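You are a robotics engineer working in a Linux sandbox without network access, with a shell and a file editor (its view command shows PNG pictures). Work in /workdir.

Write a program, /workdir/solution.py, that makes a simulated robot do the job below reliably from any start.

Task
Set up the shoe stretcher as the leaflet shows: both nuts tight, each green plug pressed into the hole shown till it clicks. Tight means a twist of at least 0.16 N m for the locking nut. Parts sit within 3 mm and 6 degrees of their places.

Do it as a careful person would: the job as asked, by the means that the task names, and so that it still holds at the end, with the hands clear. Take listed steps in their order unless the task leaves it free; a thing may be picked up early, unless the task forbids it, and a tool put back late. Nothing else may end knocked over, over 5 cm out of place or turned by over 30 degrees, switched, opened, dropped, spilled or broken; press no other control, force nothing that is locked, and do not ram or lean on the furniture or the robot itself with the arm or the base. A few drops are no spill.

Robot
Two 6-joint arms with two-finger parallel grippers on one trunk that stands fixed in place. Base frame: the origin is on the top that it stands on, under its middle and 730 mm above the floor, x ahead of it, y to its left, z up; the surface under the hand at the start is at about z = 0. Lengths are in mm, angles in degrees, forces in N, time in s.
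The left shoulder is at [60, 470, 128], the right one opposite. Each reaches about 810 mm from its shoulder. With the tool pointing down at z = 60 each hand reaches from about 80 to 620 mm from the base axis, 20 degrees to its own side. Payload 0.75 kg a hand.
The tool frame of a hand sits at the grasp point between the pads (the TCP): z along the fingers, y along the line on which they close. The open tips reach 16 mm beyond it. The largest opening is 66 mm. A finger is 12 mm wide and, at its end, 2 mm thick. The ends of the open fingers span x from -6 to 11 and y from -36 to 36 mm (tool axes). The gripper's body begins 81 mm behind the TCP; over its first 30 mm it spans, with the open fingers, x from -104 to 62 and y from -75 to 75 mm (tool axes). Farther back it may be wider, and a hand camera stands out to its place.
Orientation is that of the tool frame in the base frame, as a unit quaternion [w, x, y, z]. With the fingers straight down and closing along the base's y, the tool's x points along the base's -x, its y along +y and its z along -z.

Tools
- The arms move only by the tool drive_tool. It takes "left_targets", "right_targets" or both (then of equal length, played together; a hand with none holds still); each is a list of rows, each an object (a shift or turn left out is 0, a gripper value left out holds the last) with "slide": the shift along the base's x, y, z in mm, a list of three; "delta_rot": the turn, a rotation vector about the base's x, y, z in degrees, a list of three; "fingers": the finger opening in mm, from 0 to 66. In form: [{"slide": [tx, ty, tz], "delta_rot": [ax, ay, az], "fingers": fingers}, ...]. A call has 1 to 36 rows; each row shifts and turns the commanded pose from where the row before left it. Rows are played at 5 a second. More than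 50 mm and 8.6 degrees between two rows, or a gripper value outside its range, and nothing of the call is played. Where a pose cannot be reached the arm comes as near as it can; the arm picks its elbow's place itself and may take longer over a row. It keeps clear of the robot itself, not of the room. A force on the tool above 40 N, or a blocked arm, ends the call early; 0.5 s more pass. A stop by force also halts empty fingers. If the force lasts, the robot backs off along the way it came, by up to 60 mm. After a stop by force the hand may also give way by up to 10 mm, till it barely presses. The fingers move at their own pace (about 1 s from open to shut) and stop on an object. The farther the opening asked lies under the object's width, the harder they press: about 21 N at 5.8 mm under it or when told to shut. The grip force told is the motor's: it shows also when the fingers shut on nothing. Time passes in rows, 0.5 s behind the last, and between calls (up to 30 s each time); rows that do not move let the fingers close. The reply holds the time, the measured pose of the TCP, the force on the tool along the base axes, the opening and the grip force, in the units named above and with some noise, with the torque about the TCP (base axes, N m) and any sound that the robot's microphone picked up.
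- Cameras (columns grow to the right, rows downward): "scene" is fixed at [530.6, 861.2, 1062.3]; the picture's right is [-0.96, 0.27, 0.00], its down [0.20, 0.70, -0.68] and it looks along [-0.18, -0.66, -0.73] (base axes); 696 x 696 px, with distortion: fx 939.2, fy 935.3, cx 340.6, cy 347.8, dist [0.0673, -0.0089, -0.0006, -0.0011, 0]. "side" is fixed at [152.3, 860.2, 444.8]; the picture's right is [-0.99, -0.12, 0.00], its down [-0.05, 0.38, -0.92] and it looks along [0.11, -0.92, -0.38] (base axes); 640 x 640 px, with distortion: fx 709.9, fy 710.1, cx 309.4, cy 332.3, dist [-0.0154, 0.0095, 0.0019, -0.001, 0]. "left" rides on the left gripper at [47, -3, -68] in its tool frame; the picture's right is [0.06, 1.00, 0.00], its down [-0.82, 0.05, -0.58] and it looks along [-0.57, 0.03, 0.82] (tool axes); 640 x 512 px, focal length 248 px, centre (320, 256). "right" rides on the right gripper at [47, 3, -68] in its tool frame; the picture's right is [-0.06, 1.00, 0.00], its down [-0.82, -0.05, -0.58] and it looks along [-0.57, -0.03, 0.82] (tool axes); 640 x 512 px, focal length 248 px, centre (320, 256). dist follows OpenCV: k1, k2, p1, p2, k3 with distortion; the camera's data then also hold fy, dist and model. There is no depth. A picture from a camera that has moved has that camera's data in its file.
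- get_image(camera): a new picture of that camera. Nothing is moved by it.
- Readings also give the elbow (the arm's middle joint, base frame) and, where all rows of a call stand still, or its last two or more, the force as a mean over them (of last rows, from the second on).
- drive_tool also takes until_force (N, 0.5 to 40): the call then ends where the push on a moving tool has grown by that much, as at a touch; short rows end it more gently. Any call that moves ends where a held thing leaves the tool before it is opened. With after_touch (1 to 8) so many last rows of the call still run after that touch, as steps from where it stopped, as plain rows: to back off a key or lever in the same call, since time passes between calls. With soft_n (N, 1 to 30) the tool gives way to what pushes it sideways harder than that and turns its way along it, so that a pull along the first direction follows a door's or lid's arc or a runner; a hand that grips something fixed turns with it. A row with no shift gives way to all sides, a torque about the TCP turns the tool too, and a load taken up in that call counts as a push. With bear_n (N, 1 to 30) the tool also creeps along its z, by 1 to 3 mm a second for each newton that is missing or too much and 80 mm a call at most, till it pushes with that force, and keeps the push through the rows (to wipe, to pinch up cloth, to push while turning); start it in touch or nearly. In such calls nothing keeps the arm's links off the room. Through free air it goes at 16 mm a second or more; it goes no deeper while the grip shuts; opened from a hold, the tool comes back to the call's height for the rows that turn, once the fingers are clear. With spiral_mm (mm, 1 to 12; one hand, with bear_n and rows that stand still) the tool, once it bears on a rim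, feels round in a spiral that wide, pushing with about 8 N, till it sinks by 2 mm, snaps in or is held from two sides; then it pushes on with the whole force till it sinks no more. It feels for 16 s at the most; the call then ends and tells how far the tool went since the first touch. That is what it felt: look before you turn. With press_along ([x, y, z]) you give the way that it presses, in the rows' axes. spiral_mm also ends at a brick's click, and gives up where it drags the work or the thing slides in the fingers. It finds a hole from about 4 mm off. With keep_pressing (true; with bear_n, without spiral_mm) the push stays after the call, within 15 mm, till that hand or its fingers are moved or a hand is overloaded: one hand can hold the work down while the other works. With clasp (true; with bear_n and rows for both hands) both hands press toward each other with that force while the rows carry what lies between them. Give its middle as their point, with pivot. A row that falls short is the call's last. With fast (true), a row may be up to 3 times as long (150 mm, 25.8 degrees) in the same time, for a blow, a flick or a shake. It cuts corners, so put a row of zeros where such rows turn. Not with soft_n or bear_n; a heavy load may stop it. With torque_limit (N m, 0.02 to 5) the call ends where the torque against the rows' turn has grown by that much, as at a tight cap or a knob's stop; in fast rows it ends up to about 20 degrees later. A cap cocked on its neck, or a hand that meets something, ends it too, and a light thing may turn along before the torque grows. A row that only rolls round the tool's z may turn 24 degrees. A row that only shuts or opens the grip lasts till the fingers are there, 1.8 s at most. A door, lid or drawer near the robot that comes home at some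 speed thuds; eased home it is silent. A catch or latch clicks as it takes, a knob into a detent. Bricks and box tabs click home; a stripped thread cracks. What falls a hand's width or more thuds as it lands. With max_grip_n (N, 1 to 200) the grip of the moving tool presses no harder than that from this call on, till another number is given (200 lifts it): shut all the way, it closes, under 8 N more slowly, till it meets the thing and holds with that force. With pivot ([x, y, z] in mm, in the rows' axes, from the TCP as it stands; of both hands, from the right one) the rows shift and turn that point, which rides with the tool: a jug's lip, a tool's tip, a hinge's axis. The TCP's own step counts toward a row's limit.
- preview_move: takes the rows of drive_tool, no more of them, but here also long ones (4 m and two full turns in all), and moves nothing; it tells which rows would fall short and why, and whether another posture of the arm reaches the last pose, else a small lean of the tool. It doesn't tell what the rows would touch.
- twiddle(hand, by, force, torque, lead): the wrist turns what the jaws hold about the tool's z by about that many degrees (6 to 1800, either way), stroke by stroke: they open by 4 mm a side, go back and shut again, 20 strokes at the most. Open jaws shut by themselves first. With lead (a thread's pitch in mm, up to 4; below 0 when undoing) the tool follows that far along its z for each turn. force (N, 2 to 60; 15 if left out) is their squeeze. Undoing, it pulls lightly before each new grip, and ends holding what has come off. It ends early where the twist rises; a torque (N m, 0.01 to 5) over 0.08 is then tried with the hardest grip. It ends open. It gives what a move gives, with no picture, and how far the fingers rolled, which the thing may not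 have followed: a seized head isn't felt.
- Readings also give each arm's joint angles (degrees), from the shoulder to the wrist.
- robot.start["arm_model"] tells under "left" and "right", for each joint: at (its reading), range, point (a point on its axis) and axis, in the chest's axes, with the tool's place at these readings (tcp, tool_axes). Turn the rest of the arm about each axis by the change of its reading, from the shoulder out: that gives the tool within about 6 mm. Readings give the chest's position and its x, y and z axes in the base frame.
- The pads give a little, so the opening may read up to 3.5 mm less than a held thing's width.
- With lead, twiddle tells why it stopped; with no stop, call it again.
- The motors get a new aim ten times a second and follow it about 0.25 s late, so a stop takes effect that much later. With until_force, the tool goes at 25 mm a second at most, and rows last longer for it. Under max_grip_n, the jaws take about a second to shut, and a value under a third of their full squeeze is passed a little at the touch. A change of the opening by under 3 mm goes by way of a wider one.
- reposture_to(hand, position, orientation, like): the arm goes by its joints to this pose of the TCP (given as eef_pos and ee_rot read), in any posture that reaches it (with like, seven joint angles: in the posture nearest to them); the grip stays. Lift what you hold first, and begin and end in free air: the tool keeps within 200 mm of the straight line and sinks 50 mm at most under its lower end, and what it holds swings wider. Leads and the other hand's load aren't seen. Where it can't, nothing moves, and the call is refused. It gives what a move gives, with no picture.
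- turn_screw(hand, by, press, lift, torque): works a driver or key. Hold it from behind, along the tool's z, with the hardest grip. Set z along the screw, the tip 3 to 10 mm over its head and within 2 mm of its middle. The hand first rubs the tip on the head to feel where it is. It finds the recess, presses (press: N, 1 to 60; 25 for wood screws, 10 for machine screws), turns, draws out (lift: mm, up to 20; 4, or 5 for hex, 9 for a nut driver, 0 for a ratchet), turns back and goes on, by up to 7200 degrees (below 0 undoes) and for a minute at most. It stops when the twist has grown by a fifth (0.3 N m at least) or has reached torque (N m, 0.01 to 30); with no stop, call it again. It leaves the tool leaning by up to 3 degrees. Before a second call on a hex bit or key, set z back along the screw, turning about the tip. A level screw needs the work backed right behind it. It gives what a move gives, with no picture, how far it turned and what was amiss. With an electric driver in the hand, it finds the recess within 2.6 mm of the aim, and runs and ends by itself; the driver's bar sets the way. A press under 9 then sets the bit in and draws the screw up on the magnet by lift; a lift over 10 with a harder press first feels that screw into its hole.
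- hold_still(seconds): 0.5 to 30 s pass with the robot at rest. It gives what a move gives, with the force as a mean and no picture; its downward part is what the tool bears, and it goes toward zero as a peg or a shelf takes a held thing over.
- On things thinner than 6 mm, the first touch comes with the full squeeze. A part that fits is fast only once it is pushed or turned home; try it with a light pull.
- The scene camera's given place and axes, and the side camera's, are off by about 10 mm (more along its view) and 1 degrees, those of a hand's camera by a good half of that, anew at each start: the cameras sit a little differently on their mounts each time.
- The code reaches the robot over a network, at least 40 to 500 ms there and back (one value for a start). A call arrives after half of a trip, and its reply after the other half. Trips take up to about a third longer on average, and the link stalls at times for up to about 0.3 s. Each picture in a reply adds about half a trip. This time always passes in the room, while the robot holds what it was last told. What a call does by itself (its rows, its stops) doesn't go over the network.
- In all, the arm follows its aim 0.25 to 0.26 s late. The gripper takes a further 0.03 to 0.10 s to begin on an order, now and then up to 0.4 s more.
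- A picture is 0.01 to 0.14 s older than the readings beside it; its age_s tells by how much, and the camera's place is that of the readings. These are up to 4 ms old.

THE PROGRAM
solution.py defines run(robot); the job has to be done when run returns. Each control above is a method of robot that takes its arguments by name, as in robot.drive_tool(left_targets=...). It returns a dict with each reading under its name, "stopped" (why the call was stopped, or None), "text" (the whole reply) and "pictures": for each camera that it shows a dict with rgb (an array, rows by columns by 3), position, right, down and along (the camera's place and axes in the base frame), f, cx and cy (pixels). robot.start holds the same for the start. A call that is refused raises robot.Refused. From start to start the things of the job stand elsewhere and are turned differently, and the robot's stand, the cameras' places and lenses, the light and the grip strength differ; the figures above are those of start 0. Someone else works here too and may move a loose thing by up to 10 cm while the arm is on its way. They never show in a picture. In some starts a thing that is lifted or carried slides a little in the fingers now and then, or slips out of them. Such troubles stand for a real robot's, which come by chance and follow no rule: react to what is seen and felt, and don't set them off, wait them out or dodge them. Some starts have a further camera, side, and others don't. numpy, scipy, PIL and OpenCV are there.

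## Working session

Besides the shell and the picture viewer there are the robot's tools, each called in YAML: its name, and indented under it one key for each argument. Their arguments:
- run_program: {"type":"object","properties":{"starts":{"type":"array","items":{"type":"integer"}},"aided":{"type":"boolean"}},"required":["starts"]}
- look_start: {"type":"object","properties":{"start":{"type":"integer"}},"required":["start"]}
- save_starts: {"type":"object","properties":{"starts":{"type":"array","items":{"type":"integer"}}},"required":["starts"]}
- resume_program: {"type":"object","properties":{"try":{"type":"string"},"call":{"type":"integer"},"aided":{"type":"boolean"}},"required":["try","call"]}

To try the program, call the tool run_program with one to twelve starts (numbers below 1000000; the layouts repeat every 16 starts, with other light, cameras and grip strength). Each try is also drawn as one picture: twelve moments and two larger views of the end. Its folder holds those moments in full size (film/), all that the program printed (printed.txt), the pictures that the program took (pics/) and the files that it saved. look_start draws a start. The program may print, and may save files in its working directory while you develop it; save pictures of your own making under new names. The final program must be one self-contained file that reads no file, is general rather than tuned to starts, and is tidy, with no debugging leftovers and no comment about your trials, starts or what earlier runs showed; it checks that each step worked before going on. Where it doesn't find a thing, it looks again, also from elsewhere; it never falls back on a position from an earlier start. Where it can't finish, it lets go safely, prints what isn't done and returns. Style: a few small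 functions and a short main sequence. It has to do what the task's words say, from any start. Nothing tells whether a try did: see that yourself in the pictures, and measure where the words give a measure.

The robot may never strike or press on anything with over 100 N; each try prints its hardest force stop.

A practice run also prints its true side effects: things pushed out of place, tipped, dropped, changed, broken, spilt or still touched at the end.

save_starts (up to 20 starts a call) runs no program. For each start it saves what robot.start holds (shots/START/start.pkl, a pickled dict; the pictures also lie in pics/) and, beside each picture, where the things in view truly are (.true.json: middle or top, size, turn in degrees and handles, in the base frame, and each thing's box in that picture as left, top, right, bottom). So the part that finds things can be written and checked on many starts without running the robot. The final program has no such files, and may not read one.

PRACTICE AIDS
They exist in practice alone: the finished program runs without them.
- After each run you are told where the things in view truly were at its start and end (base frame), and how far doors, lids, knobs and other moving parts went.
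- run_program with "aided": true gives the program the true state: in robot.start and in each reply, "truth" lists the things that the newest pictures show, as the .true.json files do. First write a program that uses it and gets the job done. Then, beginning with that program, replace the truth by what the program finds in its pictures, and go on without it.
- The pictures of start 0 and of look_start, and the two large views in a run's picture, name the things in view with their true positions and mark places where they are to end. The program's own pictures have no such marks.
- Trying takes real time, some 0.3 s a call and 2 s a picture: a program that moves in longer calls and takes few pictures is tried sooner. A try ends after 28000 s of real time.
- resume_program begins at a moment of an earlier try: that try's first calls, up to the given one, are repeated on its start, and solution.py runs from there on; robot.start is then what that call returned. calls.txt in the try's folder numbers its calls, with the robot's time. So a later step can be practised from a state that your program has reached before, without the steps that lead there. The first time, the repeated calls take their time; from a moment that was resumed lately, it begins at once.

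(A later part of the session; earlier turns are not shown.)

```bash
cd /workdir && cat t30.py; cat t41.py; cat lay.py
```

```text
from dv import *
from lay import things as layout
exec(open('devlib.py').read())
class G: pass
KINDS={k.name:k for k in PALE_BLOCKS+DARK_BLOCKS};KINDS['bunion plug']=PLUGS;KINDS['locking nut']=NUTS
for s in map(int,sys.argv[1:] or range(16)):
    R=G();R.start=pickle.load(open(f'shots/{s}/start.pkl','rb'));L=layout(s);bed=truth_bed(L)
    arms=[Arm(R,'left',1),Arm(R,'right',-1)]
    for a in arms: a.base=inv(bed)
    things=[]
    for t in L:
        if t['name'] in KINDS:
            k=KINDS[t['name']];T=truth_part(t,bed)[1]
            if t['tilt']==139: t['tilt']=168;T[0,3]=179
            if k.round and t['tilt']>5: T=k.resting(turn(Y,t['tilt'])[:3,2],np.random.RandomState(s+int(os.environ.get('R',0))).uniform(0,360),T[:3,3])
            things.append(Thing(k,T))
    goals=[]
    for sd,B in((1,PALE_BLOCKS),(-1,DARK_BLOCKS)): goals+=[(B[0],sd,shift(95,72*sd,40),54)]
    goals+=[(NUTS,sd,shift(95,72*sd,87),7) for sd in(1,-1)]
    toes=[(B[i],sd,shift(10,72*sd+9*b,40),8,Ln,b) for sd,B in((1,PALE_BLOCKS),(-1,DARK_BLOCKS)) for i,Ln,b in((1,140,-sd),(2,120,sd))]
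    goals+=[t[:4] for t in toes]+[(PLUGS,sd,T@shift(*toe_holes(Ln,b)[int(b>0)])@shift(z=-7),7) for _,sd,T,_,Ln,b in toes]
    placed=[];out=[];t0=time.process_time()
    for k,sd,T,cl in goals:
        g=G();g.clear=cl;th=max([t for t in things if t.kind is k],key=lambda t:sd*t.middle[1]);things.remove(th);o=''.join(w[0] for w in k.name.split())+(str(int(th.tilt)) if th.tilt>5 else '')+':'
        for n in range(4):
            m=plan(arms,th,g,T,things+placed)
            if not m: o+='NONE';break
            o+='%s%d(%.0f,%.0f)'%(m[0].name[0].upper(),PLANNED[3],*PLANNED[1:3]);th=Thing(k,m[2])
            if m[3]: o+='e%d'%m[0].angles_for(m[2]@m[1])[2];break
            o+='>t%d@%d,%d>'%(th.tilt,*th.middle[:2])
        placed.append(Thing(k,T));out.append(o)
    print(s,'%.0fs'%(time.process_time()-t0),' '.join(out))
from dv import *
import re
L=looks(21,53);b,g=loadcheck(sorted(glob.glob('runs/021_start53/check*.pkl'),key=lambda x:int(x.split('check')[1][:-4]))[-1])
arm=b.arms[1]
for v in L[88:]:
    P=apply(inv(v['bed'] and np.eye(4) if False else np.eye(4))@v['bed']@v['tool'],hand_points(35))
    print(v['n'],v['call'],v['hand'],P[:,1].min().round(),(v['bed']@v['tool'])[:3,3].round(),v['angles'].round())
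t=Thing(PLUGS,shift(78.4,-474.9,21.8)@turn(Y,180));m=plan(b.arms,t,g[8],[x for x in b.things if np.linalg.norm(x.middle-t.middle)>30])
for back in (0,45):
    T=L[-1]['bed']@t.pose@m[1]@shift(z=-back);print(PLANNED,apply(T,hand_points(35))[:,1].min(),apply(T,[(0,0,-200)]),arm.angles_for(t.pose@m[1]@shift(z=-back)))
import json,glob,sys
def things(s):
    seen={}
    for f in sorted(glob.glob(f'/workdir/shots/{s}/pics/*.true.json')):
        for t in json.load(open(f))['things']: seen[str(t['centre'])]=t
    return list(seen.values())
if __name__=='__main__':
  for s in range(16):
    print(s,' | '.join('%s %d,%d,%d%s%s'%(''.join(w[0] for w in t['name'].split()),*t['centre'],' y%d'%t['yaw'] if 'block' in t['name'] else '',' t%d'%t['tilt'] if t['tilt'] else '') for t in things(s) if any(k in t['name'] for k in('block','nut','plug','leaf'))))
```

```bash
cd /workdir && grep -h -B1 -A2 "^    down" runs/021_start5[0-5]/log.txt runs/021_start48/log.txt | grep -v "^--\|look#" | grep -B2 "heel" | grep -v "^--" | cut -c1-140 | head -45; grep -h "peck" runs/021_start*/log.txt | awk '{print $2,$3}' | sort | uniq -c
```

```text
    peck (0, 0) gap 29.3 open 50.9 grip 32.6 F [-1.2 -1.3  2.4]
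    down [-0.7  0.5  6.5  1.9  1.8  0.1] open 50.9 grip 32.6 F [-4.5  2.9  7.4]
    #19 pale heel block sup 0.84 at [95.3 72.2 40.3] t0 d [ 0.3  0.2  0.3 -0.3 -0.4  0. ] | true [ 0.1 -0.4 -0.3] t0 y-90
GOAL pale heel block True t154
    peck (0, 0) gap 32.0 open 51.0 grip 33.0 F [-4.8 -4.9  0.3]
    down [ 0.   0.1  7.2 -2.3  1.7 -0.2] open 51.0 grip 32.9 F [-4.1 -2.6  9.3]
    #24 dark heel block sup 0.92 at [ 95.5 -72.3  39.8] t0 d [ 0.5 -0.3 -0.2 -0.1 -0.4 -0.2] | true [-0.2  0.3  0.2] t0 y-90
GOAL dark heel block True t204
    peck (0, 0) gap 32.1 open 51.0 grip 33.0 F [-0.9  5.7 -4.5]
    down [0.  0.2 1.3 0.3 2.6 0.1] open 51.0 grip 32.7 F [  8.6 -10.1   8. ]
    #19 pale heel block sup 0.87 at [95.9 72.1 40.6] t1 d [ 0.9  0.1  0.6  0.4 -1.4  0.1] | true [-0.2  0.1 -0.6] t0 y-90
    peck (0, 0) gap 29.3 open 50.7 grip 32.4 F [-4.6 -5.5 -1.2]
    down [ 0.  -0.6  3.8 -2.   1.9 -0.3] open 50.7 grip 33.1 F [2.4 0.6 5.9]
    #24 dark heel block sup 0.84 at [ 95.3 -72.   39.4] t0 d [ 0.3  0.  -0.6  0.2 -0.1 -0.2] | true [-1.   0.1  0.6] t0 y-90
GOAL dark heel block True t227
    peck (0, 0) gap 29.6 open 50.9 grip 32.5 F [  6.2 -12.1   2.9]
    down [-0.3 -0.7  9.3  3.  -0.3  0.5] open 50.9 grip 33.4 F [ 0.  -5.5 10.9]
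    #19 pale heel block sup 0.81 at [95.6 72.4 40.9] t1 d [ 0.6  0.4  0.9  0.1 -1.  -1. ] | true [-0.  -0.3 -0.9] t0 y-91
    peck (0, 0) gap 32.2 open 51.0 grip 33.8 F [-1.  -1.3  0.8]
    down [-0.8 -0.2  4.3 -1.7  2.  -0.1] open 51.0 grip 32.5 F [-2.6 -2.1  5.4]
    #24 dark heel block sup 0.89 at [ 95.6 -71.1  40.3] t1 d [ 0.6  0.9  0.3  1.4 -0.4 -0.1] | true [-0.3 -0.4 -0.3] t0 y-91
GOAL dark heel block True t222
    peck (0, 0) gap 29.0 open 51.2 grip 32.8 F [ 5.3 -6.6  0.8]
    down [ 0.2 -0.2 12.   2.   0.2 -0.2] open 51.2 grip 32.4 F [ 2.4 -2.7  6.7]
    #19 pale heel block sup 0.87 at [95.3 71.6 40.2] t1 d [ 0.3 -0.4  0.2 -0.7  0.  -0.6] | true [-0.1  0.2 -0.2] t0 y-90
GOAL pale heel block True t179
    peck (0, 0) gap 32.1 open 50.6 grip 32.6 F [2.9 3.  3.5]
    down [-0.2  0.1  4.5 -2.   1.7 -0.3] open 50.6 grip 33.1 F [ 0.3 -0.6  9.5]
    #24 dark heel block sup 0.80 at [ 95.2 -71.7  39.5] t0 d [ 0.2  0.3 -0.5 -0.1 -0.  -0.5] | true [ 0.  -0.3  0.5] t0 y-91
GOAL dark heel block True t240
    peck (0, 0) gap 31.7 open 50.7 grip 33.0 F [ 2.3 -3.3 -0.3]
    down [ 0.2 -0.   9.   2.1  0.8 -0.1] open 50.7 grip 33.0 F [-4.3  4.2  4.8]
    #19 pale heel block sup 0.81 at [94.6 71.2 40. ] t1 d [-0.4 -0.8  0.  -0.9  0.2  0.2] | true [ 0.5  0.5 -0. ] t0 y-89
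GOAL pale heel block True t152
    peck (0, 0) gap 31.4 open 51.1 grip 32.4 F [-4.5 -2.2 -0.1]
    down [-0.8  0.2  6.1 -2.   1.5 -0.2] open 51.1 grip 32.6 F [-3.1 -1.9  8.9]
    #24 dark heel block sup 0.83 at [ 95.2 -71.9  40.5] t0 d [ 0.2  0.1  0.5 -0.1 -0.2 -0.2] | true [ 0.1 -0.2 -0.5] t0 y-90
GOAL dark heel block True t217
    peck (0, 0) gap 29.2 open 50.7 grip 21.6 F [ 7.7 -8.7  4.5]
    down [ 0.9 -0.3  6.   2.4  0.6  0.2] open 50.9 grip 21.7 F [ 3.6 -4.1  8.1]
    #19 pale heel block sup 0.79 at [94.8 71.9 41.1] t0 d [-0.2 -0.1  1.1  0.1  0.2  0.1] | true [ 0.4  0.2 -1.1] t0 y-90
    peck (0, 0) gap 32.0 open 51.0 grip 22.2 F [-3.5 -4.3  0.4]
    down [ 0.6 -0.1  3.2 -2.2  1.2 -0.1] open 51.0 grip 21.7 F [1.6 1.1 7.3]
    #24 dark heel block sup 0.79 at [ 95.5 -72.5  39.7] t0 d [ 0.5 -0.5 -0.3 -0.3 -0.2  0.3] | true [-0.2  0.4  0.3] t0 y-90
GOAL dark heel block True t282
     88 (0, 0)
```

```bash
cd /workdir && grep -h -A2 "pressed" runs/021_start*/log.txt | grep -v "^--\|look#" | cut -c1-120 | paste - - - | awk '{$1=$1};1' | cut -c1-230 | head -30
```

```text
pressed 0 open 5.2 grip 0.0 F [-7.4 -8.2 29.7] #124 plug sup 1.04 at [-33.7 -98.4 74.7] t1 d [ 0.5 0.1 -0.6] | true [ 0.9 1.4 -3.6] t0 plug at [-0. -0.4 1.9]
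pressed 1 open 5.7 grip 0.1 F [-3.4 -5.2 6.3] #150 plug sup 1.04 at [-76.5 -48.7 69.2] t0 d [-0.3 -0.7 -1.9] | true [ 0.5 1.7 -3.1] t1 plug at [-0.4 -0.8 2.7]
pressed 1 open 6.5 grip 0.4 F [-3. 5.9 6.4] #160 plug sup 1.02 at [-75.3 98.3 62.9] t1 d [-0.5 2.1 -3.5] | true [-0.5 -0.2 0.2] t5 plug at [-0.5 1.7 -0.9]
pressed 1 open 5.3 grip 0.4 F [-5.9 -9.7 8.7] #170 plug sup 1.04 at [-33.4 46.4 75.3] t1 d [ 0.2 -0.5 -2.2] | true [ 0.5 0.6 -2.2] t3 plug at [-0.3 -0.2 1. ]
pressed 1 open 7.1 grip 0.7 F [-0.2 -0.8 8.5] #90 plug sup 1.06 at [-33.2 -97.3 77. ] t0 d [-0.1 0.1 -1.2] | true [ 1.2 0.4 -3.9] t2 plug at [-0.5 -0.4 4.1]
pressed 1 open 5.5 grip 0.2 F [-2.4 -4.1 7.5] #100 plug sup 1.03 at [-75.7 -47.6 69.2] t2 d [-0.4 -0.6 -2.1] | true [ 0.8 0.2 -3.1] t4 pressed 1 open 6.9 grip 0.2 F [-2.5 5.2 6.4]
#110 plug sup 1.04 at [-74.7 97.5 65.1] t0 d [ 0.2 0.6 -2.3] | true [ 0.7 -0.5 -2. ] t4 plug at [0.2 0.6 2.1] pressed 1 open 5.3 grip 0.5 F [ 1.1 -1.3 10.4]
#120 plug sup 1.04 at [-33.3 47.6 75.6] t1 d [-0.4 0.9 -1.8] | true [ 0.4 -0.5 -2.5] t1 plug at [-0.1 0.5 1.1] pressed 1 open 5.3 grip 0.5 F [-2.6 -3. 9.1]
#103 plug sup 1.03 at [-33.5 -97.6 75.3] t1 d [-0.1 0. -3. ] | true [ 0.7 0.8 -3.2] t1 plug at [-0.3 -0.4 1.8] pressed 0 open 6.5 grip 0.0 F [-3.7 -6.8 29.7]
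#113 plug sup 1.04 at [-76.4 -47.4 68. ] t0 d [ 0.3 0.1 -0.5] | true [ 1.4 0.4 -2.9] t0 plug at [-0.6 -0.7 1.3] pressed 1 open 6.3 grip 0.6 F [-3.5 7. 9.6]
#123 plug sup 1.04 at [-75. 97.6 64.1] t1 d [ 0.2 0.2 -2.8] | true [ 0.2 -0.5 -2. ] t3 plug at [ 0.2 -0.1 1.8] pressed 1 open 6.9 grip 0.6 F [-3.8 -6.1 7.9]
#133 plug sup 1.04 at [-34. 46.6 74.8] t1 d [-0.6 -0.7 -1.3] | true [ 1. 0.6 -1.7] t1 pressed 1 open 7.2 grip 1.1 F [-0.8 -2.9 5.9] #97 plug sup 1.03 at [-34.5 -98.2 75.4] t1 d [-1. -1.2 -3.5] | true [ 0.7 0.2 -2.3] t9
plug at [-1.5 -1.3 2.3] pressed 1 open 6.8 grip 0.1 F [-1.2 -3.3 5.7] #107 plug sup 1.03 at [-76.1 -48. 70.4] t2 d [-0.7 -0.1 -1.3] | true [ 1.2 0.8 -4.3] t5
plug at [-0.8 -0.3 4.2] pressed 1 open 6.2 grip 0.2 F [ 0.5 -1.1 8.9] #117 plug sup 1.05 at [-75.1 96.3 65.7] t1 d [-0.3 -0.4 -1.2] | true [ 1.1 0.7 -2.6] t3
plug at [ 0. -0.3 1.9] pressed 1 open 5.7 grip 0.6 F [-3.1 -6.2 9. ] #127 plug sup 1.04 at [-34. 46.5 75.5] t0 d [-0.2 -0.9 -2.5] | true [ 0.1 0.5 -2.4] t1
plug at [-0.1 -0.2 1.3] pressed 1 open 5.0 grip 0.1 F [-1.7 -2.7 6.2] #103 plug sup 1.03 at [-33.6 -97.7 75.4] t1 d [-0.4 -0.5 -2.9] | true [ 0.7 0.7 -4.3] t0
plug at [-0.5 -0.8 2.8] pressed 1 open 5.4 grip 0.0 F [-2.5 -4.7 5.5] #113 plug sup 1.02 at [-75.6 -47.8 70.4] t1 d [-0.4 -0.4 -0.5] | true [ 0.8 1.6 -4.3] t6
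plug at [-0.5 -0.3 4.1] pressed 1 open 6.6 grip 0.6 F [ 0. -1.2 10. ] #123 plug sup 1.04 at [-75.6 97.4 63.3] t1 d [-0.6 0.5 -3. ] | true [-0.2 -0.4 -1.2] t2
plug at [-0.1 0.2 0.2] pressed 1 open 6.7 grip 0.7 F [ 2.4 3.9 13. ] #133 plug sup 1.04 at [-32.4 46.9 76. ] t0 d [ 0.6 -0.1 -0.2] | true [ 0.5 0. -1.9] t7
plug at [0.9 0.4 1.9]
```

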